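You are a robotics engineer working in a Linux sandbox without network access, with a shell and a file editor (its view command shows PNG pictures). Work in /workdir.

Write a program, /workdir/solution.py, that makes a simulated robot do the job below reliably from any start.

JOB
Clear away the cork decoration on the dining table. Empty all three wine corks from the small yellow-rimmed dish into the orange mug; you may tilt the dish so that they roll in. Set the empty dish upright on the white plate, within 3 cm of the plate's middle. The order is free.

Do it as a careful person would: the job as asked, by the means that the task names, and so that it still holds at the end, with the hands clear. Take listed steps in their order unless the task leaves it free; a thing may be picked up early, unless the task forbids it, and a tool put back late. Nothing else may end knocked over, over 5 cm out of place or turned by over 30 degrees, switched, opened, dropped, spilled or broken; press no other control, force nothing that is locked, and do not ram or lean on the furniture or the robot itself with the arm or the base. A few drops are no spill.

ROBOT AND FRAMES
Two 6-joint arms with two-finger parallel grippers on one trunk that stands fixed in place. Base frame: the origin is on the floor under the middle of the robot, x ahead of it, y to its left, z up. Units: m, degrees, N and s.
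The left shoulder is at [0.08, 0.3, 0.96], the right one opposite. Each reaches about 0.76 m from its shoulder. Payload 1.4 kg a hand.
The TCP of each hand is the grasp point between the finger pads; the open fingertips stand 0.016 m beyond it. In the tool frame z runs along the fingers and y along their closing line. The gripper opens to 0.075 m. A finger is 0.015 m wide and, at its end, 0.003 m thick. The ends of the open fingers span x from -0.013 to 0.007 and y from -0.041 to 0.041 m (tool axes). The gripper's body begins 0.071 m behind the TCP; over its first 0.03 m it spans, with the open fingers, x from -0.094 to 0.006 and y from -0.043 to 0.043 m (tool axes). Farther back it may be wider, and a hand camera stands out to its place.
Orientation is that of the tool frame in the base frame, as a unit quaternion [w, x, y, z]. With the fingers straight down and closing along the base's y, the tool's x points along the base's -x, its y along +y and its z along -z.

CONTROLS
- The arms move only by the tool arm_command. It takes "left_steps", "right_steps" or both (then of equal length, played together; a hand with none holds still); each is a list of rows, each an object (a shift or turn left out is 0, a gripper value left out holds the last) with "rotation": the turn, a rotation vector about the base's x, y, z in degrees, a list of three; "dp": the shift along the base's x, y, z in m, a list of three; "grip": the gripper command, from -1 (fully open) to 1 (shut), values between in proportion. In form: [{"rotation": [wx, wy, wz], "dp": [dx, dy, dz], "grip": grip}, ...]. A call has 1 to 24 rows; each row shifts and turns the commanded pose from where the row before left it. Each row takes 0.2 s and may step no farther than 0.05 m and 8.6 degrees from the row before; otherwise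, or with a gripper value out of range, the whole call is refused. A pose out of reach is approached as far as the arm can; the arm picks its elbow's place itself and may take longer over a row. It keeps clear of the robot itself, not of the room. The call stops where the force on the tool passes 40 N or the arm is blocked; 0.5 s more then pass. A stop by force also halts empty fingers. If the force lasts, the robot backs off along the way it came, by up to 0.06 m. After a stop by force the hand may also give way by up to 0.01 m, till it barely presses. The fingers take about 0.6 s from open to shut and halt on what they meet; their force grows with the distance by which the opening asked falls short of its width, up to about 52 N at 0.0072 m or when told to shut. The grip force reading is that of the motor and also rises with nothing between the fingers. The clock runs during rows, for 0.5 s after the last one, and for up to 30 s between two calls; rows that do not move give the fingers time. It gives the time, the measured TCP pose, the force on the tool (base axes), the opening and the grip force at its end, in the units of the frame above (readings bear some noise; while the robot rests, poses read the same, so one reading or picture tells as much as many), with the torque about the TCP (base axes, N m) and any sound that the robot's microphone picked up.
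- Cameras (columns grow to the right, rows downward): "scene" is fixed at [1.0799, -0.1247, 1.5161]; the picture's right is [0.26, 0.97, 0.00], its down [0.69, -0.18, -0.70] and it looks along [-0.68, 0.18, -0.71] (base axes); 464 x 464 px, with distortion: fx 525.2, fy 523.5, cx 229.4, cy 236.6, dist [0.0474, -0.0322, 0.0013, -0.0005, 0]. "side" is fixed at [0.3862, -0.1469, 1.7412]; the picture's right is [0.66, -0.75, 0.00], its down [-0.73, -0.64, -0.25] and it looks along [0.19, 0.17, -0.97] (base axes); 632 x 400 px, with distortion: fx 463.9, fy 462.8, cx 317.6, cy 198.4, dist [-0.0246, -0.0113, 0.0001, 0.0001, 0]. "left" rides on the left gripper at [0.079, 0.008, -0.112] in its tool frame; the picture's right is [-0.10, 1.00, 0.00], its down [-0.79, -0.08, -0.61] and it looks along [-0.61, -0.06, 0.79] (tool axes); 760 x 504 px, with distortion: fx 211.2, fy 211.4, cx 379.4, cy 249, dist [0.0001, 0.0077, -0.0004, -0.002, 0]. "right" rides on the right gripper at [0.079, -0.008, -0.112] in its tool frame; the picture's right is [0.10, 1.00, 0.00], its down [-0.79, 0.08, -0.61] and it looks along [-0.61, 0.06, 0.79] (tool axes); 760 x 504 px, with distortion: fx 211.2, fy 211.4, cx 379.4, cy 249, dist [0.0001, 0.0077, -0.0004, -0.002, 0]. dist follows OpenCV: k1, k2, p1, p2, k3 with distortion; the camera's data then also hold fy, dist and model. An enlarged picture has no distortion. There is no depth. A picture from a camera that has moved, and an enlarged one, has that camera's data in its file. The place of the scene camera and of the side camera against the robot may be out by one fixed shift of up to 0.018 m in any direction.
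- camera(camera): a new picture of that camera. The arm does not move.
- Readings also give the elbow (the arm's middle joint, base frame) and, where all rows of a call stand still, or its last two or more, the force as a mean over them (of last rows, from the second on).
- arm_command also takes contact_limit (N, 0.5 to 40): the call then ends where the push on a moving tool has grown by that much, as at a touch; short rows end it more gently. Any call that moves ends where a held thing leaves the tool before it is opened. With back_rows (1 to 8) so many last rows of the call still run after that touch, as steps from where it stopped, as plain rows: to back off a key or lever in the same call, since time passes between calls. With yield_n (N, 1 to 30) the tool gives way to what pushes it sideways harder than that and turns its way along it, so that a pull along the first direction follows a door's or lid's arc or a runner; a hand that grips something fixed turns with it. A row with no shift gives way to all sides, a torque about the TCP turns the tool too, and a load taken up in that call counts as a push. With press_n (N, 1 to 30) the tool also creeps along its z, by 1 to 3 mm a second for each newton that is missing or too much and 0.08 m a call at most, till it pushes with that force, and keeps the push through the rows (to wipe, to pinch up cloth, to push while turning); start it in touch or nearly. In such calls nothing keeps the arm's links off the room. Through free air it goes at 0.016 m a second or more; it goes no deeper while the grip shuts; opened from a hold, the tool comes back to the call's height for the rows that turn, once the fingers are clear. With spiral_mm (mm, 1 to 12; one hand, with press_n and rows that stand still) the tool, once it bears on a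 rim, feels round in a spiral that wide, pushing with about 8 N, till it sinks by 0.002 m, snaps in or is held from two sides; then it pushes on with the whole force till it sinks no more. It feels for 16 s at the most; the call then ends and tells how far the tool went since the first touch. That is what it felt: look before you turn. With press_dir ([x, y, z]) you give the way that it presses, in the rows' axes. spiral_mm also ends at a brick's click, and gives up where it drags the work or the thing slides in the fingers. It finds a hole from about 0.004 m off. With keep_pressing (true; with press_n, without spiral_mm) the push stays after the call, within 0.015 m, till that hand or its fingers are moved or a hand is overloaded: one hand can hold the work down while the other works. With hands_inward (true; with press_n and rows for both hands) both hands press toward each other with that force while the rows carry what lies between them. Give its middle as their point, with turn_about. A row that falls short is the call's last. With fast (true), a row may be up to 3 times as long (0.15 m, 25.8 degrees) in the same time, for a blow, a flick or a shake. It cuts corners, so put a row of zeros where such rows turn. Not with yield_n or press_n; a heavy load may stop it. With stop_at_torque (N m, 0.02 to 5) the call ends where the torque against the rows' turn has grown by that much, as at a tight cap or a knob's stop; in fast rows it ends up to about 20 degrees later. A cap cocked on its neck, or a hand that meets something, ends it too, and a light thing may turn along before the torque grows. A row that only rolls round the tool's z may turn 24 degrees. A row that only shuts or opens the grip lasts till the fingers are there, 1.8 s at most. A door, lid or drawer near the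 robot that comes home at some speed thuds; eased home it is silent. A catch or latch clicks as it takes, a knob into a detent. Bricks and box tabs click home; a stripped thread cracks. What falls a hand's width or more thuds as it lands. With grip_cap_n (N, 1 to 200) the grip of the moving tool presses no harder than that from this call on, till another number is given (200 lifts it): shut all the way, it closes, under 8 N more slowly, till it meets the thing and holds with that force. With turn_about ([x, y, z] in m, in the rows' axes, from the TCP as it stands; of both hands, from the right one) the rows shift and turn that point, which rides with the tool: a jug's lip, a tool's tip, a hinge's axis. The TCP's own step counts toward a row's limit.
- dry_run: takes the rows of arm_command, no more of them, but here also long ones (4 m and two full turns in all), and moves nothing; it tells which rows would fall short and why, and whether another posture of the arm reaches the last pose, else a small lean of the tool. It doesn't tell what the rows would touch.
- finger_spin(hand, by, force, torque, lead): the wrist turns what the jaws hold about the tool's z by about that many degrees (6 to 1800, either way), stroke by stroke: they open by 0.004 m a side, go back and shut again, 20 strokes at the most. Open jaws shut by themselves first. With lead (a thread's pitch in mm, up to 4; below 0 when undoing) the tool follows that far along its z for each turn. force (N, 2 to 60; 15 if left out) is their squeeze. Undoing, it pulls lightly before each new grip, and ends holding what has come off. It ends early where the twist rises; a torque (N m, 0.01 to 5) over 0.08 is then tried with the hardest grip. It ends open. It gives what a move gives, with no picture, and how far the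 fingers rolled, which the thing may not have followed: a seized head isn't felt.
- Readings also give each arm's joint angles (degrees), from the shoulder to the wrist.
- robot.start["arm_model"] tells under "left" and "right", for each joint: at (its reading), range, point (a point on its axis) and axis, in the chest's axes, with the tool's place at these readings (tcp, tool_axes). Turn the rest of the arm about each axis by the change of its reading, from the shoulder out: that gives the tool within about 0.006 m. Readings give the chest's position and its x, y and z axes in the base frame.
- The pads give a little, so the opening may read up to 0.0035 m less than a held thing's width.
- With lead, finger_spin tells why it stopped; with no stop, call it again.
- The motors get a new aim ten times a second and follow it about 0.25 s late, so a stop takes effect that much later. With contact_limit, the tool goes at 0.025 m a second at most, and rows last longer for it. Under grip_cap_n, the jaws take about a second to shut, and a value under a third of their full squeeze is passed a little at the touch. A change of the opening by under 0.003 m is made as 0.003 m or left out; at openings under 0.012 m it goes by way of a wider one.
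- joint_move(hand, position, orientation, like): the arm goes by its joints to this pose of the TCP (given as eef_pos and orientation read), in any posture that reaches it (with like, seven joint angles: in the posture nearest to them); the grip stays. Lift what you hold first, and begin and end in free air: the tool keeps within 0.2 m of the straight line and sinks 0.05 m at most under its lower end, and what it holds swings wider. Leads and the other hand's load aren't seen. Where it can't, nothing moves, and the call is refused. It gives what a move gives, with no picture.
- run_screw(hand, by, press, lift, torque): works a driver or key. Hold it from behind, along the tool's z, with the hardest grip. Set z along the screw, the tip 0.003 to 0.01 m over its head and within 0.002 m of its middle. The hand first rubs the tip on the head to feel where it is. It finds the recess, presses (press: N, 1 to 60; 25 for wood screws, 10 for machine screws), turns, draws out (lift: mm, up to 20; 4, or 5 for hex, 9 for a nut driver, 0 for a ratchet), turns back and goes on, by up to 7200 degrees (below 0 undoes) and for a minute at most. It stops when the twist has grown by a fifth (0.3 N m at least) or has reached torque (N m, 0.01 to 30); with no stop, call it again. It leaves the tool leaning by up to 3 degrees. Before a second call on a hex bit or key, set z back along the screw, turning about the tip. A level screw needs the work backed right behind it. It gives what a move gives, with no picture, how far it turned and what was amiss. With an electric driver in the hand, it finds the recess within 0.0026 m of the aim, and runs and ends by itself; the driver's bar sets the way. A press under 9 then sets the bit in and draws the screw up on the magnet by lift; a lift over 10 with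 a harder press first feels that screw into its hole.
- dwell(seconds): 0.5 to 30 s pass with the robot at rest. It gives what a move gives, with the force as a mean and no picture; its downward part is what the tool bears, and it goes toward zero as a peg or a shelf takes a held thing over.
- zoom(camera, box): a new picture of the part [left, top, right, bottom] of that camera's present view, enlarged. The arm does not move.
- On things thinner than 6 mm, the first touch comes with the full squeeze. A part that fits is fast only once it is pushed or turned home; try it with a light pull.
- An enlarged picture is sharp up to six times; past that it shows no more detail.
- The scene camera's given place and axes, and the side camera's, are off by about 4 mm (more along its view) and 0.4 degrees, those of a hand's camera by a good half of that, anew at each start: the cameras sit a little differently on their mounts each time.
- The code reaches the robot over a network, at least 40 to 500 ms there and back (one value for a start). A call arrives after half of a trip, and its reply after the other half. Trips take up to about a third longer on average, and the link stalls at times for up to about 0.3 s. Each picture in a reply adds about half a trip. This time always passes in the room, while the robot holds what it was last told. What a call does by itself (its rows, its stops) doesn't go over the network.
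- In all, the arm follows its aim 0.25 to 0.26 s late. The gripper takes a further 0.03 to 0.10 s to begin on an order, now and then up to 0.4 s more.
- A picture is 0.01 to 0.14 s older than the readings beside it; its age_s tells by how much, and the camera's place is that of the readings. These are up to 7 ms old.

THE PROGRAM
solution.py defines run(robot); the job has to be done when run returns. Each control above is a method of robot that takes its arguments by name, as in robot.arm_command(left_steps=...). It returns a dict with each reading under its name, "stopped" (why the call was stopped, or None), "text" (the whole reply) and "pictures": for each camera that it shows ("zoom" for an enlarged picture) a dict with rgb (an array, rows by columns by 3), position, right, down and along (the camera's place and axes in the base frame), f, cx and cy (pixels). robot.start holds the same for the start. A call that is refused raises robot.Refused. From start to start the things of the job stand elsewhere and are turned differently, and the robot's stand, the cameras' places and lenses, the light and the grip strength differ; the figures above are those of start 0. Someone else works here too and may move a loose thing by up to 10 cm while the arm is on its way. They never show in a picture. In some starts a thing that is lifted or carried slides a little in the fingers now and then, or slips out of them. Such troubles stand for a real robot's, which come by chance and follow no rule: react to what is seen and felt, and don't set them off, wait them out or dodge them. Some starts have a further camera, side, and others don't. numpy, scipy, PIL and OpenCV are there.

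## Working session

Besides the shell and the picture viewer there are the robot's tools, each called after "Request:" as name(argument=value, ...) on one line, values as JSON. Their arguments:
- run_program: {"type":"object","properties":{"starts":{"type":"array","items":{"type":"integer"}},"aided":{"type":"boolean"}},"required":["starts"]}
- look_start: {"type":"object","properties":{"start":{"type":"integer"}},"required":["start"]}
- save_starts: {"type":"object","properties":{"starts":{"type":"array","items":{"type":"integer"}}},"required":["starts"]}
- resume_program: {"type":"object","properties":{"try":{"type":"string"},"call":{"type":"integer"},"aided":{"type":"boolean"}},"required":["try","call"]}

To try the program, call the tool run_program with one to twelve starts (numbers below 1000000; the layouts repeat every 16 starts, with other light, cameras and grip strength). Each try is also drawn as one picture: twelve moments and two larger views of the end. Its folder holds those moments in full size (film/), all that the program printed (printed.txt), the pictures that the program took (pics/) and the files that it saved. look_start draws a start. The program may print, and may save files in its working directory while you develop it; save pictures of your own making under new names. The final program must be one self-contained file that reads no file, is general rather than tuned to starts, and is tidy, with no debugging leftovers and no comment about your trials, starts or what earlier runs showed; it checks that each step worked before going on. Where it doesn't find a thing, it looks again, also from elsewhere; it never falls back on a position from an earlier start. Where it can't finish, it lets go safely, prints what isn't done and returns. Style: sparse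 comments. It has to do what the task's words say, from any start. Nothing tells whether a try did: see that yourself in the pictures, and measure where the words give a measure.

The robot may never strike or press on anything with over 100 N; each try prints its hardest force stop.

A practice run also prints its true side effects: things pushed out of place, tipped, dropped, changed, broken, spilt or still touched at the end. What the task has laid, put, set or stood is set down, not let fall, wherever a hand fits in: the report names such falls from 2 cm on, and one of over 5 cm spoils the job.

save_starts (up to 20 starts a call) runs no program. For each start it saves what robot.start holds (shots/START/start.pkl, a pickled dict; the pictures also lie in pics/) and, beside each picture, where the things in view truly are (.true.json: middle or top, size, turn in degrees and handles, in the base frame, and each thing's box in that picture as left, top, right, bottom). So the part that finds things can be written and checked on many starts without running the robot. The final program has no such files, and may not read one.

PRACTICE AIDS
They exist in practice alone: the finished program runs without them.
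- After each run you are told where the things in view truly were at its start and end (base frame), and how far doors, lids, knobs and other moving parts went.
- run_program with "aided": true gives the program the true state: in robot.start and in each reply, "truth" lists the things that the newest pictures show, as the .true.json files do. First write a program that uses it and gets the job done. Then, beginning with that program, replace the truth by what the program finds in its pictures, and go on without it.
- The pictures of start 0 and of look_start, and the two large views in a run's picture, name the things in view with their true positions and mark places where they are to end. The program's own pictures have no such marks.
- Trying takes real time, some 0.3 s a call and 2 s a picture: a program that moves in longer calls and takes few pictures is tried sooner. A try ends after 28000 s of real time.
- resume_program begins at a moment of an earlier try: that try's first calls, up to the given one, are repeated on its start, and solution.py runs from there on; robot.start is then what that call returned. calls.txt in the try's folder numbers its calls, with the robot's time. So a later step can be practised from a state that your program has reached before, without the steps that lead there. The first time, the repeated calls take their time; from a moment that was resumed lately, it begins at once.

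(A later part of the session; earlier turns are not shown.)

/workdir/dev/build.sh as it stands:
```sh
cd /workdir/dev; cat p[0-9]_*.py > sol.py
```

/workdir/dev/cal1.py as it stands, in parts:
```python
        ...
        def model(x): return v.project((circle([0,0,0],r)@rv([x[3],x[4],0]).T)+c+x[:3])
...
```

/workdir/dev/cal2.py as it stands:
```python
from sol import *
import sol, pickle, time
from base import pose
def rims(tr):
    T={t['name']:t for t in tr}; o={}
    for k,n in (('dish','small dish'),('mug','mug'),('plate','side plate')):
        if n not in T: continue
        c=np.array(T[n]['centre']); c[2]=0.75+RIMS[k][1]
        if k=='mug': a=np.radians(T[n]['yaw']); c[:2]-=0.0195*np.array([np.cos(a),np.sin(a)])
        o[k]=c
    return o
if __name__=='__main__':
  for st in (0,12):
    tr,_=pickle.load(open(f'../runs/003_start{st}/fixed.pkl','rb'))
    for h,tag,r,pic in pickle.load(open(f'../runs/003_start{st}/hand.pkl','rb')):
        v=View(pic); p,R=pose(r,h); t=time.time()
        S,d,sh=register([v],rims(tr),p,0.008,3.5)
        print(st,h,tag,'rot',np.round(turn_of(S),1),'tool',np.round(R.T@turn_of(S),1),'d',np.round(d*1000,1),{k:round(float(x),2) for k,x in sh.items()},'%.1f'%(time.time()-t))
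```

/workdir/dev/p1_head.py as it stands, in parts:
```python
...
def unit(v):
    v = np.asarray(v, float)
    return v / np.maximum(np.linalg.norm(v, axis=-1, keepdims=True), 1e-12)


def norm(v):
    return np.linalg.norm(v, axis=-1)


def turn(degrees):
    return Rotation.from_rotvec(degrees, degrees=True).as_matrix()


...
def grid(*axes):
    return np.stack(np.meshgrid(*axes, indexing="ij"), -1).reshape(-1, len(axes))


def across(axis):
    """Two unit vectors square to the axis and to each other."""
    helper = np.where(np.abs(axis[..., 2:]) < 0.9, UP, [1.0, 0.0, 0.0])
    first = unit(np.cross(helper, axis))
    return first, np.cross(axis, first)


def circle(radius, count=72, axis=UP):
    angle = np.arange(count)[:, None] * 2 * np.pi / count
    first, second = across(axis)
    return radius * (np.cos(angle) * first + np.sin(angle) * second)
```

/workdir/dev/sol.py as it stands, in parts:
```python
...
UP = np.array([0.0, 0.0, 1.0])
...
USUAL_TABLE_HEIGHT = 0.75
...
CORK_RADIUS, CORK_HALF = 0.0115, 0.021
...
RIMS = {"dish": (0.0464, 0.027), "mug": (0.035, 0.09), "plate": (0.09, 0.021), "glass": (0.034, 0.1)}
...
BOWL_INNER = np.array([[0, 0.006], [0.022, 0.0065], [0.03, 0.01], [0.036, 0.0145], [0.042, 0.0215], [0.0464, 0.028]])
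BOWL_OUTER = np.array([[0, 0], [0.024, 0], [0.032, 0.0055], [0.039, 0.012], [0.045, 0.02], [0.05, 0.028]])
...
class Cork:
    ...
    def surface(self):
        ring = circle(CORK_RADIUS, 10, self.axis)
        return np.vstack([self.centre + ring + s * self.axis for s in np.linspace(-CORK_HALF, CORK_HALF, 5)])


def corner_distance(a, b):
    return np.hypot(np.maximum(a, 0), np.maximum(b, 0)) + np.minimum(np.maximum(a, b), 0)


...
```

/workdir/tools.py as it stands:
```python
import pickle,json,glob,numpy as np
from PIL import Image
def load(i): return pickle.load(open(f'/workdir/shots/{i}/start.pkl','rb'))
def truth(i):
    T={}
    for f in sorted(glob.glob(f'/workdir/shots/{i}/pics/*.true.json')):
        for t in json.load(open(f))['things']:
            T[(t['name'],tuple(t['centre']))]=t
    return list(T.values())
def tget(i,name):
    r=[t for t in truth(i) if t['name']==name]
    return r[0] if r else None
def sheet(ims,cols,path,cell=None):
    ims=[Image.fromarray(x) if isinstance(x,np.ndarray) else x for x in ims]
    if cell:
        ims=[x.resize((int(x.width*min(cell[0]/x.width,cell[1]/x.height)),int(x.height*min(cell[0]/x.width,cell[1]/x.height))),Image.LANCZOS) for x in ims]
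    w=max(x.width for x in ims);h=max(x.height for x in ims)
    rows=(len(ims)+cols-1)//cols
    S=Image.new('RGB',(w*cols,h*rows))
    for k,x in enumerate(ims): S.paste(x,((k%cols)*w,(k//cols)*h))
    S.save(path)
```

View /workdir/pics/a.png

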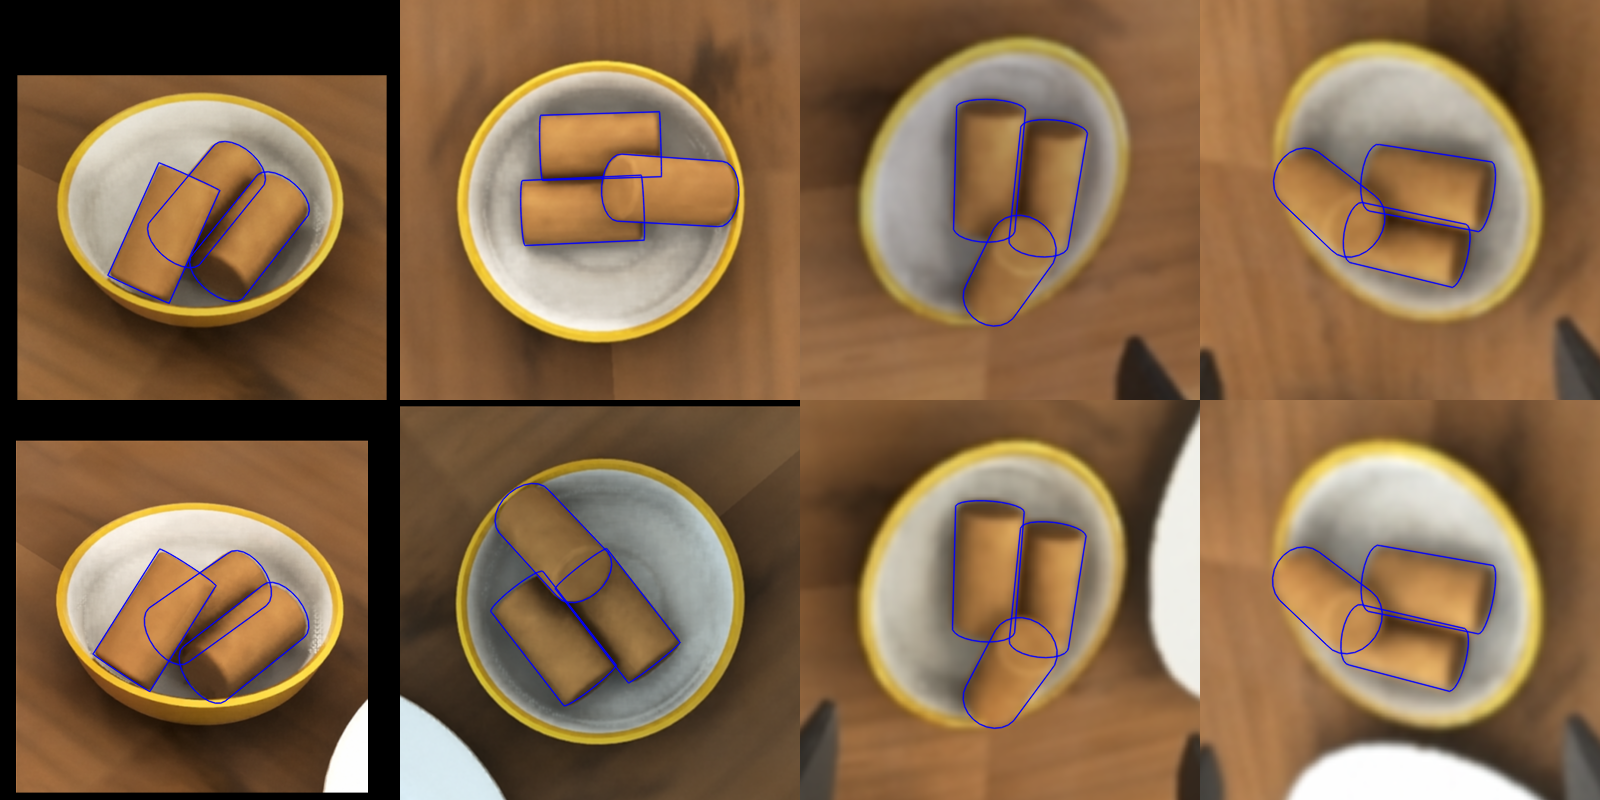

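```bash
cd /workdir/dev; cat > p4_plan.py <<'E'
# ---------------------------------------------------------------- shapes and reach

class Turned:
    """Signed distance from a round body that stands on the table."""

    CELL = 0.0005

    def __init__(self, profile):
        solid = np.zeros((500, 400), np.uint8)
        cv2.fillPoly(solid, [np.round((np.asarray(profile) + [0, 0.03]) / self.CELL).astype(np.int32)], 1)
        self.field = self.CELL * (cv2.distanceTransform(1 - solid, cv2.DIST_L2, 5)
                                  - cv2.distanceTransform(solid, cv2.DIST_L2, 5))

    def distance(self, offsets):
        row = np.clip((offsets[..., 2] + 0.03) / self.CELL + 0.5, 0, 499).astype(int)
        column = np.minimum(np.hypot(offsets[..., 0], offsets[..., 1]) / self.CELL + 0.5, 399).astype(int)
        return self.field[row, column]


BODIES = {
    "dish": Turned(np.vstack([BOWL_INNER, BOWL_OUTER[::-1]])),
    "mug": Turned([[0, 0], [0.0385, 0], [0.0385, 0.09], [0.034, 0.09], [0.034, 0.045], [0, 0.045]]),
    "plate": Turned([[0, 0], [0.055, 0], [0.09, 0.018], [0.09, 0.023], [0.058, 0.018], [0.048, 0.008], [0, 0.007]]),
    "glass": Turned([[0, 0], [0.036, 0], [0.036, 0.1], [0, 0.1]]),
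}
TALL = ("mug", "glass")


class Table:
    """Where the things stand."""

    def __init__(self):
        self.height = USUAL_TABLE_HEIGHT
        self.foot = {}
        self.handle = None

    def rim(self, name):
        return self.foot[name] + RIMS[name][1] * UP

    def rims(self, *names):
        return {name: self.rim(name) for name in names if name in self.foot}

    def distance(self, points, names):
        gap = np.full(points.shape[:-1], 1.0)
        for name in names:
            if name == "top":
                gap = np.minimum(gap, points[..., 2] - self.height)
            elif name in self.foot:
                offsets = points - self.foot[name]
                gap = np.minimum(gap, BODIES[name].distance(offsets))
                if name == "mug":
                    gap = np.minimum(gap, self.handle_distance(offsets))
        return gap

    def handle_distance(self, offsets):
        if self.handle is None:
            flat = np.abs(norm(offsets[..., :2]) - 0.057) - 0.02
        else:
            flat = corner_distance(np.abs(offsets @ self.handle - 0.057) - 0.02,
                                   np.abs(offsets @ np.cross(UP, self.handle)) - 0.011)
        return corner_distance(flat, offsets[..., 2] - 0.084)

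    def hidden(self, eyes, points, names=TALL):
        """Whether a tall thing stands between each eye and point."""
        sight = unit(eyes - points)
        steps = np.arange(0.01, 0.2, 0.006).reshape((-1,) + (1,) * sight.ndim)
        return self.distance(points + steps * sight, names).min(0) < 0.003


# Sections of a finger in the tool frame: z, x from, x to, thickness.
FINGER = np.array([[0.016, -0.003, 0.005, 0.003], [0.008, -0.008, 0.007, 0.004], [0, -0.013, 0.008, 0.005],
                   [-0.015, -0.024, 0.008, 0.009], [-0.03, -0.038, 0.008, 0.016], [-0.045, -0.056, 0.008, 0.021],
                   [-0.06, -0.088, 0.008, 0.024], [-0.075, -0.09, 0.008, 0.024]])
FINGER_POINTS = np.array([
    [x, y, z] for z in (0.016, 0.012, 0.007, 0.001, -0.006, -0.014, -0.023, -0.034, -0.046, -0.06, -0.075)
    for low, high, thick in [[np.interp(-z, -FINGER[:, 0], FINGER[:, k]) for k in (1, 2, 3)]]
    for x in np.linspace(low, high, 3 if z > -0.02 else 4) for y in (0, thick)])
BODY_POINTS = np.vstack([
    grid(np.linspace(-0.094, 0.008, 4), np.linspace(-0.05, 0.05, 4), [-0.072, -0.095]),
    *[circle(radius, 10) + [-0.044, 0, z] for radius, z in ((0.035, -0.12), (0.06, -0.15), (0.06, -0.19))],
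    grid([0.072, 0.1], [-0.02, 0.02], [-0.105, -0.135]), grid([0.01, 0.03, 0.05], [0.0], [-0.122])])
CAMERA = np.array([0.079, 0.0, -0.112])
WIDEST = 0.075


def finger_points(opening):
    one = FINGER_POINTS + [0, opening / 2, 0]
    return np.vstack([one, one * [1, -1, 1]])


def hand_points(opening):
    return np.vstack([finger_points(opening), BODY_POINTS])


def placed(points, places, axes):
    """Tool-frame points at each of the poses."""
    return places[..., None, :] + points @ np.swapaxes(axes, -1, -2)


def frames(y, z):
    return np.stack([np.cross(y, z), y, z], -1)


def leaning(heading, pitch, roll, lean=0):
    """Tool axes: fingers down, tipped outward by pitch along the heading, sideways by lean, and rolled."""
    angles = np.stack(np.broadcast_arrays(heading, 180 - np.asarray(pitch), lean, roll), -1)
    spin = Rotation.from_euler("ZYX", angles[..., :3], degrees=True).as_matrix()
    return spin @ turn(angles[..., 3:] * UP)


class Linkage:
    """An arm's kinematics: heading, three pitch joints, wrist yaw and roll, in degrees."""

    def __init__(self, model, chest):
        point, axis = np.array(model["point"]) + chest, np.array(model["axis"])
        tcp, tool = np.array(model["tcp"]) + chest, np.array(model["tool_axes"]).T
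        wrist = point[6] + axis[6] * ((point[5] - point[6]) @ axis[6])
        self.base = np.array([*point[0][:2], point[1][2]])
        self.offset = norm(point[1] - self.base)
        self.links = norm(np.diff([point[1], point[3], point[4], wrist], axis=0))
        self.wrist = (wrist - tcp) @ tool
        ranges = np.array(model["range"])[[0, 1, 3, 4, 5, 6]]
        self.limits = ranges - ranges.mean(1, keepdims=True)
        pitch_zero = np.array(model["at"])[[1, 3, 4]] - self.joints(tcp, tool)[1:4]
        self.limits[1:4] = ranges[1:4] - pitch_zero[:, None]
        self.limits[2, 0] = 18

    def heading(self, point):
        return np.degrees(np.arctan2(point[..., 1] - self.base[1], point[..., 0] - self.base[0]))

    def joints(self, places, axes):
        wrist = places + axes @ self.wrist
        heading = self.heading(wrist)
        local = turn(-heading[..., None] * UP) @ axes
        pitch = np.arctan2(local[..., 0, 2], local[..., 2, 2]) % (2 * np.pi)
        yaw, roll = -np.arcsin(np.clip(local[..., 1, 2], -1, 1)), np.arctan2(local[..., 1, 0], local[..., 1, 1])
        upper, fore, short = self.links
        out = norm((wrist - self.base)[..., :2]) - self.offset - short * np.sin(pitch)
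        rise = wrist[..., 2] - self.base[2] - short * np.cos(pitch)
        bend = np.arccos(np.clip((out ** 2 + rise ** 2 - upper ** 2 - fore ** 2) / (2 * upper * fore), -1, 1))
        shoulder = np.arctan2(out, rise) - np.arctan2(fore * np.sin(bend), upper + fore * np.cos(bend))
        return np.stack([heading, *np.degrees([shoulder, bend, pitch - shoulder - bend, yaw, roll])], -1)

    def pose(self, joints):
        pitches = np.cumsum(joints[..., 1:4], -1)
        axes = leaning(joints[..., 0], 180 - pitches[..., 2], joints[..., 5], joints[..., 4])
        out, heading = self.offset + np.sin(np.radians(pitches)) @ self.links, np.radians(joints[..., 0])
        wrist = np.stack([out * np.cos(heading), out * np.sin(heading), np.cos(np.radians(pitches)) @ self.links], -1)
        return self.base + wrist - axes @ self.wrist, axes

    def margin(self, places, axes):
        """Degrees left to the nearest joint limit or to a stretched elbow."""
        joints = self.joints(places, axes)
        return np.minimum(joints - self.limits[:, 0], self.limits[:, 1] - joints).min(-1)


# ---------------------------------------------------------------- plans

STANDOFF = 0.035
TRAVEL = 0.15


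@dataclass
class Plan:
    score: float
    hand: object
    place: np.ndarray
    axes: np.ndarray
    opening: float
    aim: object = None

    def back(self, distance):
        return self.place - distance * self.axes[:, 2]


def over(places, height):
    return np.concatenate([places[..., :2], np.maximum(places[..., 2:], height)], -1)


def way_in(table, places, axes):
    """TCP places on the way from travel height to a grasp."""
    backs = [places - distance * axes[..., 2] for distance in (0, 0.01, 0.022, STANDOFF)]
    top = over(backs[-1], table.height + TRAVEL)
    return np.stack(backs + [backs[-1] + share * (top - backs[-1]) for share in (0.25, 0.5, 1)])


def reach_score(hand, way, axes):
    margin = np.min([hand.margin(places, axes) for places in (way[0], way[3], way[-1])], 0)
    return np.where(margin > 5, -0.12 * np.maximum(22 - margin, 0), -np.inf)


def room_score(gap):
    """Marks for the distance from things that the hand must not touch."""
    return np.where(gap > 0.004, -300 * np.maximum(0.02 - gap, 0), -np.inf)


def sight_score(table, places, axes, rim):
    """Marks for how well the hand camera sees a rim."""
    eyes = places + axes @ CAMERA
    covered = table.hidden(eyes[:, None], rim + circle(RIMS["dish"][0], 8)).mean(1)
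    return -6 * covered - 15 * np.maximum(0.5 - unit(eyes - rim)[:, 2], 0)


def novelty(places, axes, tried):
    """A deduction for grasps like ones that have failed."""
    marks = np.zeros(len(places))
    for plan in tried:
        marks -= 3 * (norm(places - plan.place) < 0.012) * (np.einsum("nij,ij->n", axes, plan.axes) > 2.75)
    return marks


def plan_cork(hand, table, corks, index, tried):
    """The best grasp of one cork by one hand, across its middle or by its two ends."""
    cork, others = corks[index], corks[:index] + corks[index + 1:]
    pitch, lean = grid(np.arange(-5, 56, 5.0), np.arange(-30, 31, 7.5)).T
    fingers = leaning(hand.linkage.heading(cork.centre), pitch, 0, lean)[..., 2]
    fingers = fingers[np.abs(fingers @ cork.axis) < 0.995]
    sideways = unit(np.cross(fingers, cork.axis))
    endways = np.cross(cork.axis, sideways)
    endways = endways[np.unique(np.round(endways @ across(cork.axis)[0] / 0.06), return_index=True)[1]]
    kinds = [(frames(sign * sideways, fingers), 2 * CORK_RADIUS, slide, gap)
             for sign, slide, gap in product((1, -1), (-0.007, 0, 0.007), (0.0045, 0.008))]
    kinds += [(frames(sign * np.tile(cork.axis, (len(endways), 1)), endways), 2 * CORK_HALF, 0, gap)
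              for sign, gap in product((1, -1), (0.0045, 0.007))]
    pinned = sum(other.distance(cork.surface() + 0.008 * UP).min() < -0.003 for other in others)
    best = None
    for axes, width, slide, gap in kinds:
        places = cork.centre + slide * cork.axis - axes @ [0, 0, 0.007]
        score = reach_score(hand, way_in(table, places, axes), axes)
        keep = np.isfinite(score) & (axes[:, 2, 2] < -0.5)
        if not keep.any():
            continue
        places, axes, score = places[keep], axes[keep], score[keep]
        way, opening = way_in(table, places, axes), width + 2 * gap
        tips = placed(finger_points(opening), way[:3], axes)
        firm = table.distance(tips, ("dish", "plate", "top")).min((0, 2))
        loose = np.min([np.ones(len(places))] + [other.distance(tips).min((0, 2)) for other in others], 0)
        score += room_score(np.minimum(table.distance(placed(hand_points(opening), way, axes), TALL).min((0, 2)),
                                       table.distance(placed(BODY_POINTS, places, axes), ("dish", "top")).min(1)))
        score -= 700 * np.maximum(0.004 - firm, 0) + 500 * np.maximum(0.005 - loose, 0) + 400 * (0.008 - gap)
        score -= 4 * (1 + axes[:, 2, 2]) + 3 * axes[:, 2, 1] ** 2 + 100 * abs(slide) + 6 * pinned
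        score += sight_score(table, way[3], axes, table.rim("dish")) + novelty(places, axes, tried)
        k = score.argmax()
        if np.isfinite(score[k]) and (best is None or score[k] > best.score):
            best = Plan(score[k], hand, places[k], axes[k], opening, (cork, width))
    return best


def plan_drop(hand, table, held, width):
    """The lowest clear pose that has the held cork in the middle of the mug's mouth."""
    rim = table.rim("mug")
    pitch, lean, roll, rise = grid(np.arange(0, 71, 5.0), [-15, 0, 15], np.arange(-105, 106, 15.0),
                                   np.arange(-0.012, 0.025, 0.004)).T
    axes = leaning(hand.linkage.heading(rim), pitch, roll, lean)
    places = rim + rise[:, None] * UP - axes @ held.centre
    top = over(places, table.height + TRAVEL)
    margin = np.minimum(hand.margin(places, axes), hand.margin(top, axes))
    keep = margin > 5
    if not keep.any():
        return None
    places, axes, rise, roll, margin = (a[keep] for a in (places, axes, rise, roll, margin))
    opening = width + 0.008
    mouth = table.distance(placed(hand_points(opening), places, axes), ("mug",)).min(1)
    score = room_score(table.distance(placed(hand_points(opening), places, axes), ("glass", "top")).min(1))
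    score += np.where(mouth > 0.002, -1000 * np.maximum(0.007 - mouth, 0), -np.inf)
    score -= 150 * rise + 0.12 * np.maximum(22 - margin, 0) + 3 * (1 + axes[:, 2, 2]) + 3 * axes[:, 2, 1] ** 2
    score -= 0.006 * np.abs(roll - hand.joints()[5]) + 15 * np.maximum(0.45 - unit(places + axes @ CAMERA - rim)[:, 2], 0)
    k = score.argmax()
    return Plan(score[k], hand, places[k], axes[k], opening) if np.isfinite(score[k]) else None


WALL_SLOPE = 33.0
WELL = 0.007
PINCH_OPEN, PINCH_RELEASE = 0.022, 0.016


def plan_setting(hand, table, offsets, axes, target):
    """For each hold on the level dish: the marks, TCP place and axes of its best turn at the target."""
    best = np.full(len(axes), -np.inf), np.zeros_like(offsets), axes.copy()
    for angle in np.arange(-90, 91, 7.5):
        spin = turn(angle * UP)
        places, turned = target + offsets @ spin.T, spin @ axes
        way = way_in(table, places, turned)
        score = reach_score(hand, way, turned) - 0.01 * abs(angle)
        good = np.flatnonzero(np.isfinite(score))
        if not len(good):
            continue
        lifted = places[good] + np.array([0.03, 0.06])[:, None, None] * UP
        points = placed(hand_points(PINCH_RELEASE), np.vstack([way[:, good], lifted]), turned[good])
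        score[good] += room_score(table.distance(points, TALL).min((0, 2)))
        score[good] -= 700 * np.maximum(0.004 - table.distance(points[0], ("plate", "top")).min(1), 0)
        better = score > best[0]
        for kept, new in zip(best, (score, places, turned)):
            kept[better] = new[better]
    return best


def plan_dish(hand, table, tried):
    """The best pinch on the dish's wall that also lets this hand set it on the plate."""
    foot = table.foot["dish"]
    bearing, misfit, swing, sign = grid(np.arange(-90, 91, 7.5) + 180 + hand.linkage.heading(foot),
                                        [-8, 0, 8, 16], np.arange(-45, 46, 15.0), [1, -1]).T
    out = np.stack([np.cos(np.radians(bearing)), np.sin(np.radians(bearing)), 0 * bearing], 1)
    slope, swung = np.radians(WALL_SLOPE + misfit)[:, None], np.radians(swing)[:, None]
    down, face = -np.sin(slope) * out - np.cos(slope) * UP, np.cos(slope) * out - np.sin(slope) * UP
    axes = frames(sign[:, None] * face, np.cos(swung) * down + np.sin(swung) * np.cross(UP, out))
    places = foot + 0.0437 * out + 0.021 * UP - 0.006 * axes[..., 2]
    score = reach_score(hand, way_in(table, places, axes), axes) - 0.15 * np.abs(misfit) - 0.001 * swing ** 2
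    keep = np.isfinite(score)
    if not keep.any():
        return None
    places, axes, score = places[keep], axes[keep], score[keep]
    way = way_in(table, places, axes)
    points = placed(hand_points(PINCH_OPEN), np.vstack([way, [places + 0.04 * UP]]), axes)
    score += room_score(table.distance(points, TALL).min((0, 2)))
    score -= 700 * np.maximum(0.004 - table.distance(points[0], ("plate", "top")).min(1), 0)
    score += sight_score(table, way[3], axes, table.rim("dish")) + novelty(places, axes, tried)
    keep = np.argsort(-score)[:200]
    places, axes = places[keep], axes[keep]
    score = score[keep] + plan_setting(hand, table, places - foot, axes, table.foot["plate"] + WELL * UP)[0]
    k = score.argmax()
    return Plan(score[k], hand, places[k], axes[k], PINCH_OPEN) if np.isfinite(score[k]) else None


E
sh build.sh
cat > t_plan.py <<'E'
from cal2 import *
import sys; sys.path.insert(0,'..')
from tools import *
class H:
    def __init__(s,st,side): s.side=side; s.linkage=Linkage(st['arm_model'][side],np.array(st['chest position'])); s.margin=s.linkage.margin
    def joints(s): return np.zeros(6)
def table_of(tr):
    t=Table(); T={q['name']:q for q in tr}
    for k,c in rims(tr).items(): t.foot[k]=c-RIMS[k][1]*UP
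    t.foot['glass']=np.array(T['tumbler']['centre'])-0.05*UP
    a=np.radians(T['mug']['yaw']); t.handle=np.array([np.cos(a),np.sin(a),0]); return t
def show(p,t):
    if p is None: return 'None'
    j=p.hand.linkage.joints(p.place,p.axes)
    return '%s s%.1f open%.0f tilt%.0f ytilt%.0f bend%.0f roll%.0f z%.0f'%(p.hand.side[0],p.score,p.opening*1000,np.degrees(np.arccos(-p.axes[2,2])),np.degrees(np.arcsin(p.axes[2,1])),j[2],j[5],(p.place[2]-t.height)*1000)
if __name__=='__main__':
  st=load(0); h=H(st,'left'); p,R=pose(st,'left'); j=h.linkage.joints(p,R); print(j,h.linkage.limits.T,h.linkage.pose(j)[0]-p,h.linkage.wrist)
  L=pickle.load(open('../runs/003_start0/hand.pkl','rb'))
  for i in (18,22):
    p,R=pose(L[i][2],'left'); j=h.linkage.joints(p,R); print(j.round(1),L[i][2]['left_joint angles'],abs(h.linkage.pose(j)[1]-R).max())
  for i in range(16):
    st=load(i); tr=truth(i); t=table_of(tr); hands=[H(st,s) for s in ('right','left')]
    cs=sorted([q for q in tr if q['name']=='wine cork'],key=lambda q:-q['centre'][2])
    corks=[Cork(np.array(q['centre']),ax) for q,ax in zip(cs,(np.array([.596,-.576,-.559]),np.array([.682,-.731,0]),np.array([.682,-.731,0])))]
    t0=time.time(); print(i)
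    for n in range(3):
        P=[max([p for k in range(len(corks)) for p in [plan_cork(h,t,corks,k,[])] if p],key=lambda p:p.score,default=None) for h in hands]
        b=P[0]; c=b.aim[0]; held=Cork((c.centre-b.place)@b.axes,c.axis@b.axes)
        print('  ',[show(p,t) for p in P],'drop',show(plan_drop(b.hand,t,held,b.aim[1]),t))
        corks=[q for q in corks if q is not c]
    print('   dish',[show(plan_dish(h,t,[]),t) for h in hands],'%.1fs'%(time.time()-t0))
E
python3 t_plan.py
```

```text
[ 0.20101994 26.65311975 79.03212586 75.22986845 -0.4615478   0.19733398] [[-160.5         -88.0025225    18.          -74.22133848  -88.
  -118.        ]
 [ 160.5         117.9974775   161.21757397  101.77866152   88.
   118.        ]] [5.55111512e-17 0.00000000e+00 0.00000000e+00] [-4.40371517e-02 -3.85363360e-05 -1.66355386e-01]
[-37.3  29.7  80.2  45.9  -2.4  84. ] [37.2, 29.7, 0.0, 93.9, 32.2, 92.3, -84.1] 5.551115123125783e-16
[-26.   30.5  78.4  46.8   2.2 -74.5] [26.0, 30.5, 0.0, 92.1, 33.1, 87.8, 74.6] 3.3306690738754696e-16
0
   ['r s-1.5 open39 tilt20 ytilt-20 bend52 roll-84 z43', 'l s-1.5 open39 tilt35 ytilt15 bend66 roll25 z42'] drop r s-0.3 open31 tilt30 ytilt0 bend48 roll-0 z88
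   ['r s-6.0 open56 tilt28 ytilt-0 bend55 roll-7 z24', 'l s-8.0 open56 tilt36 ytilt0 bend38 roll90 z24'] drop r s-2.9 open50 tilt35 ytilt-0 bend56 roll-0 z112
   ['r s-4.7 open39 tilt21 ytilt-21 bend49 roll-95 z29', 'l s-4.5 open39 tilt26 ytilt0 bend55 roll17 z28'] drop r s-0.3 open31 tilt30 ytilt0 bend48 roll-0 z88
   dish ['None', 'l s0.0 open22 tilt33 ytilt33 bend79 roll51 z26'] 3.3s
1
   ['r s-1.0 open39 tilt20 ytilt-20 bend54 roll-80 z43', 'l s-1.1 open39 tilt26 ytilt19 bend68 roll26 z42'] drop r s1.7 open31 tilt15 ytilt0 bend52 roll-0 z85
   ['r s-6.1 open56 tilt26 ytilt-0 bend52 roll-2 z24', 'l s-5.5 open56 tilt24 ytilt0 bend64 roll94 z24'] drop r s-2.5 open50 tilt21 ytilt-10 bend48 roll19 z109
   ['r s-4.4 open39 tilt20 ytilt-20 bend49 roll-88 z29', 'l s-4.3 open39 tilt21 ytilt-1 bend67 roll19 z29'] drop r s1.7 open31 tilt15 ytilt0 bend52 roll-0 z85
   dish ['r s-2.3 open22 tilt41 ytilt-41 bend93 roll-69 z26', 'l s-0.1 open22 tilt33 ytilt33 bend70 roll24 z26'] 3.8s
2
   ['r s-1.0 open39 tilt20 ytilt-20 bend54 roll-80 z43', 'l s-1.1 open39 tilt26 ytilt19 bend68 roll26 z42'] drop r s-0.9 open31 tilt30 ytilt0 bend44 roll-0 z88
   ['r s-6.1 open56 tilt26 ytilt-0 bend52 roll-2 z24', 'l s-5.5 open56 tilt24 ytilt0 bend64 roll94 z24'] drop r s-2.9 open50 tilt35 ytilt0 bend53 roll-0 z112
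   ['r s-4.4 open39 tilt20 ytilt-20 bend49 roll-88 z29', 'l s-4.3 open39 tilt21 ytilt-1 bend67 roll19 z29'] drop r s-0.9 open31 tilt30 ytilt0 bend44 roll-0 z88
   dish ['None', 'l s0.0 open22 tilt33 ytilt-33 bend111 roll-84 z26'] 3.4s
3
   ['r s-1.0 open39 tilt20 ytilt-20 bend54 roll-80 z43', 'l s-1.1 open39 tilt26 ytilt19 bend68 roll26 z42'] drop r s0.0 open31 tilt30 ytilt0 bend54 roll-0 z88
   ['r s-6.1 open56 tilt26 ytilt-0 bend52 roll-2 z24', 'l s-5.5 open56 tilt24 ytilt0 bend64 roll94 z24'] drop r s-2.8 open50 tilt30 ytilt0 bend51 roll-0 z112
   ['r s-4.4 open39 tilt20 ytilt-20 bend49 roll-88 z29', 'l s-4.3 open39 tilt21 ytilt-1 bend67 roll19 z29'] drop r s0.0 open31 tilt30 ytilt0 bend54 roll-0 z88
   dish ['None', 'l s0.0 open22 tilt33 ytilt-33 bend111 roll-84 z26'] 3.6s
4
   ['r s-1.5 open39 tilt20 ytilt-20 bend54 roll-80 z43', 'l s-1.2 open39 tilt26 ytilt19 bend68 roll26 z42'] drop r s1.8 open31 tilt10 ytilt0 bend69 roll0 z85
   ['r s-12.1 open56 tilt21 ytilt-0 bend40 roll-2 z25', 'l s-6.8 open56 tilt13 ytilt-0 bend47 roll-70 z29'] drop r s-2.3 open50 tilt18 ytilt8 bend68 roll-33 z109
   ['r s-4.7 open39 tilt20 ytilt-20 bend49 roll-88 z29', 'l s-4.1 open39 tilt15 ytilt5 bend57 roll18 z29'] drop r s1.8 open31 tilt10 ytilt0 bend69 roll0 z85
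   dish ['None', 'l s0.0 open22 tilt33 ytilt-33 bend111 roll-84 z26'] 3.7s
5
   ['r s-4.4 open39 tilt31 ytilt-31 bend44 roll-66 z42', 'l s-1.6 open39 tilt41 ytilt17 bend101 roll35 z41'] drop r s1.7 open31 tilt15 ytilt0 bend55 roll0 z85
   ['r s-11.7 open56 tilt35 ytilt-0 bend47 roll3 z24', 'l s-5.5 open56 tilt11 ytilt-0 bend61 roll-61 z29'] drop r s-2.5 open50 tilt21 ytilt-10 bend51 roll19 z109
   ['r s-6.6 open39 tilt30 ytilt-30 bend43 roll-84 z28', 'l s-4.0 open39 tilt10 ytilt5 bend61 roll25 z29'] drop r s1.7 open31 tilt15 ytilt0 bend55 roll0 z85
   dish ['None', 'l s0.0 open22 tilt33 ytilt-33 bend121 roll-92 z26'] 3.2s
6
   ['r s-1.7 open39 tilt20 ytilt-20 bend47 roll-89 z43', 'l s-1.9 open39 tilt35 ytilt14 bend43 roll23 z42'] drop r s-0.4 open31 tilt30 ytilt0 bend47 roll-0 z88
   ['r s-6.0 open56 tilt31 ytilt-0 bend53 roll-12 z24', 'l s-11.3 open32 tilt31 ytilt-0 bend48 roll14 z24'] drop r s-2.9 open50 tilt35 ytilt-0 bend55 roll-0 z112
   ['r s-5.0 open39 tilt29 ytilt-21 bend47 roll-93 z28', 'l s-5.3 open39 tilt36 ytilt19 bend51 roll20 z28'] drop r s-0.4 open31 tilt30 ytilt0 bend47 roll-0 z88
   dish ['None', 'l s-1.2 open22 tilt33 ytilt-33 bend84 roll-94 z26'] 2.7s
7
   ['r s-4.0 open39 tilt31 ytilt-31 bend44 roll-70 z42', 'l s-2.2 open39 tilt41 ytilt14 bend87 roll30 z41'] drop r s1.6 open31 tilt20 ytilt0 bend59 roll-0 z85
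   ['r s-10.6 open56 tilt36 ytilt-0 bend48 roll-2 z24', 'l s-8.8 open56 tilt12 ytilt-0 bend46 roll-66 z25'] drop r s-2.5 open50 tilt25 ytilt-8 bend56 roll19 z108
   ['r s-6.5 open39 tilt30 ytilt-30 bend44 roll-88 z28', 'l s-4.2 open39 tilt21 ytilt1 bend60 roll24 z29'] drop r s1.6 open31 tilt20 ytilt0 bend59 roll-0 z85
   dish ['None', 'l s-0.3 open22 tilt36 ytilt-33 bend106 roll-87 z26'] 4.1s
8
   ['r s-1.5 open39 tilt20 ytilt-20 bend54 roll-75 z43', 'l s-1.3 open39 tilt26 ytilt19 bend85 roll27 z42'] drop r s1.6 open31 tilt20 ytilt-0 bend51 roll0 z85
   ['r s-5.7 open56 tilt28 ytilt-0 bend58 roll3 z24', 'l s-5.0 open56 tilt28 ytilt0 bend83 roll93 z24'] drop r s-2.6 open50 tilt20 ytilt-0 bend47 roll0 z113
   ['r s-4.5 open39 tilt20 ytilt-20 bend48 roll-83 z29', 'l s-4.1 open39 tilt10 ytilt4 bend68 roll19 z29'] drop r s1.6 open31 tilt20 ytilt-0 bend51 roll0 z85
   dish ['r s-3.8 open22 tilt49 ytilt-49 bend110 roll-93 z25', 'l s0.0 open22 tilt33 ytilt33 bend77 roll13 z26'] 3.5s
9
   ['r s-1.5 open39 tilt20 ytilt-20 bend52 roll-84 z43', 'l s-1.8 open39 tilt35 ytilt15 bend66 roll25 z42'] drop r s1.6 open31 tilt20 ytilt0 bend52 roll-0 z85
   ['r s-6.4 open56 tilt28 ytilt-0 bend54 roll-7 z24', 'l s-8.4 open56 tilt36 ytilt0 bend38 roll90 z24'] drop r s-2.6 open50 tilt20 ytilt0 bend47 roll-0 z113
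   ['r s-4.5 open39 tilt20 ytilt-20 bend48 roll-93 z29', 'l s-4.5 open39 tilt26 ytilt0 bend55 roll17 z28'] drop r s1.6 open31 tilt20 ytilt0 bend52 roll-0 z85
   dish ['r s-1.7 open22 tilt41 ytilt41 bend101 roll93 z26', 'l s-0.2 open22 tilt36 ytilt33 bend58 roll43 z26'] 3.2s
10
   ['r s-1.5 open39 tilt20 ytilt-20 bend52 roll-84 z43', 'l s-1.5 open39 tilt35 ytilt15 bend66 roll25 z42'] drop r s0.0 open31 tilt30 ytilt0 bend52 roll-0 z88
   ['r s-6.0 open56 tilt28 ytilt-0 bend55 roll-7 z24', 'l s-8.1 open56 tilt36 ytilt0 bend38 roll90 z24'] drop r s-2.8 open50 tilt30 ytilt0 bend49 roll-0 z112
   ['r s-4.7 open39 tilt21 ytilt-21 bend49 roll-95 z29', 'l s-4.5 open39 tilt26 ytilt0 bend55 roll17 z28'] drop r s0.0 open31 tilt30 ytilt0 bend52 roll-0 z88
   dish ['None', 'l s0.0 open22 tilt33 ytilt33 bend61 roll34 z26'] 3.0s
11
   ['r s-1.0 open39 tilt20 ytilt-20 bend54 roll-80 z43', 'l s-1.1 open39 tilt26 ytilt19 bend68 roll26 z42'] drop r s0.2 open31 tilt25 ytilt-0 bend46 roll-0 z88
   ['r s-6.1 open56 tilt26 ytilt-0 bend52 roll-2 z24', 'l s-5.5 open56 tilt24 ytilt0 bend64 roll94 z24'] drop r s-2.8 open50 tilt29 ytilt-8 bend50 roll-47 z108
   ['r s-4.4 open39 tilt20 ytilt-20 bend49 roll-88 z29', 'l s-4.3 open39 tilt21 ytilt-1 bend67 roll19 z29'] drop r s0.2 open31 tilt25 ytilt-0 bend46 roll-0 z88
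   dish ['r s-1.2 open22 tilt41 ytilt-41 bend103 roll-93 z26', 'l s0.0 open22 tilt33 ytilt33 bend60 roll15 z26'] 3.4s
12
   ['r s-1.0 open39 tilt20 ytilt-20 bend54 roll-80 z43', 'l s-1.1 open39 tilt26 ytilt19 bend68 roll26 z42'] drop r s0.9 open31 tilt25 ytilt-0 bend52 roll0 z88
   ['r s-6.1 open56 tilt26 ytilt-0 bend52 roll-2 z24', 'l s-5.5 open56 tilt24 ytilt0 bend64 roll94 z24'] drop r s-2.7 open50 tilt25 ytilt-0 bend49 roll0 z112
   ['r s-4.4 open39 tilt20 ytilt-20 bend49 roll-88 z29', 'l s-4.3 open39 tilt21 ytilt-1 bend67 roll19 z29'] drop r s0.9 open31 tilt25 ytilt-0 bend52 roll0 z88
   dish ['r s-1.2 open22 tilt41 ytilt-41 bend103 roll-93 z26', 'l s-0.1 open22 tilt33 ytilt33 bend70 roll24 z26'] 3.8s
13
   ['r s-1.5 open39 tilt20 ytilt-20 bend54 roll-80 z43', 'l s-1.2 open39 tilt26 ytilt19 bend68 roll26 z42'] drop r s0.7 open31 tilt25 ytilt0 bend49 roll0 z88
   ['r s-5.7 open56 tilt26 ytilt-0 bend53 roll-2 z24', 'l s-5.2 open56 tilt24 ytilt0 bend64 roll94 z24'] drop r s-2.8 open50 tilt29 ytilt-8 bend53 roll-47 z108
   ['r s-4.7 open39 tilt20 ytilt-20 bend49 roll-88 z29', 'l s-4.1 open39 tilt15 ytilt5 bend57 roll18 z29'] drop r s0.7 open31 tilt25 ytilt0 bend49 roll0 z88
   dish ['r s-2.1 open22 tilt41 ytilt41 bend103 roll93 z26', 'l s0.0 open22 tilt33 ytilt33 bend99 roll58 z26'] 3.5s
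14
   ['r s-1.0 open39 tilt20 ytilt-20 bend54 roll-80 z43', 'l s-1.1 open39 tilt26 ytilt19 bend68 roll26 z42'] drop r s0.9 open31 tilt25 ytilt-0 bend55 roll0 z88
   ['r s-6.1 open56 tilt26 ytilt-0 bend52 roll-2 z24', 'l s-5.5 open56 tilt24 ytilt0 bend64 roll94 z24'] drop r s-2.7 open50 tilt25 ytilt-0 bend52 roll0 z112
   ['r s-4.4 open39 tilt20 ytilt-20 bend49 roll-88 z29', 'l s-4.3 open39 tilt21 ytilt-1 bend67 roll19 z29'] drop r s0.9 open31 tilt25 ytilt-0 bend55 roll0 z88
   dish ['None', 'l s0.0 open22 tilt33 ytilt33 bend60 roll15 z26'] 3.5s
15
   ['r s-1.5 open39 tilt20 ytilt-20 bend54 roll-75 z43', 'l s-1.3 open39 tilt26 ytilt19 bend85 roll27 z42'] drop r s0.3 open31 tilt25 ytilt0 bend47 roll-0 z88
   ['r s-5.7 open56 tilt28 ytilt-0 bend58 roll3 z24', 'l s-5.0 open56 tilt28 ytilt0 bend83 roll93 z24'] drop r s-2.8 open50 tilt29 ytilt-8 bend50 roll-47 z108
   ['r s-4.4 open39 tilt20 ytilt20 bend50 roll88 z29', 'l s-4.1 open39 tilt10 ytilt4 bend68 roll19 z29'] drop r s0.3 open31 tilt25 ytilt0 bend47 roll-0 z88
   dish ['r s-2.5 open22 tilt41 ytilt-41 bend103 roll-93 z26', 'l s-0.0 open22 tilt33 ytilt33 bend68 roll5 z26'] 3.6s
```

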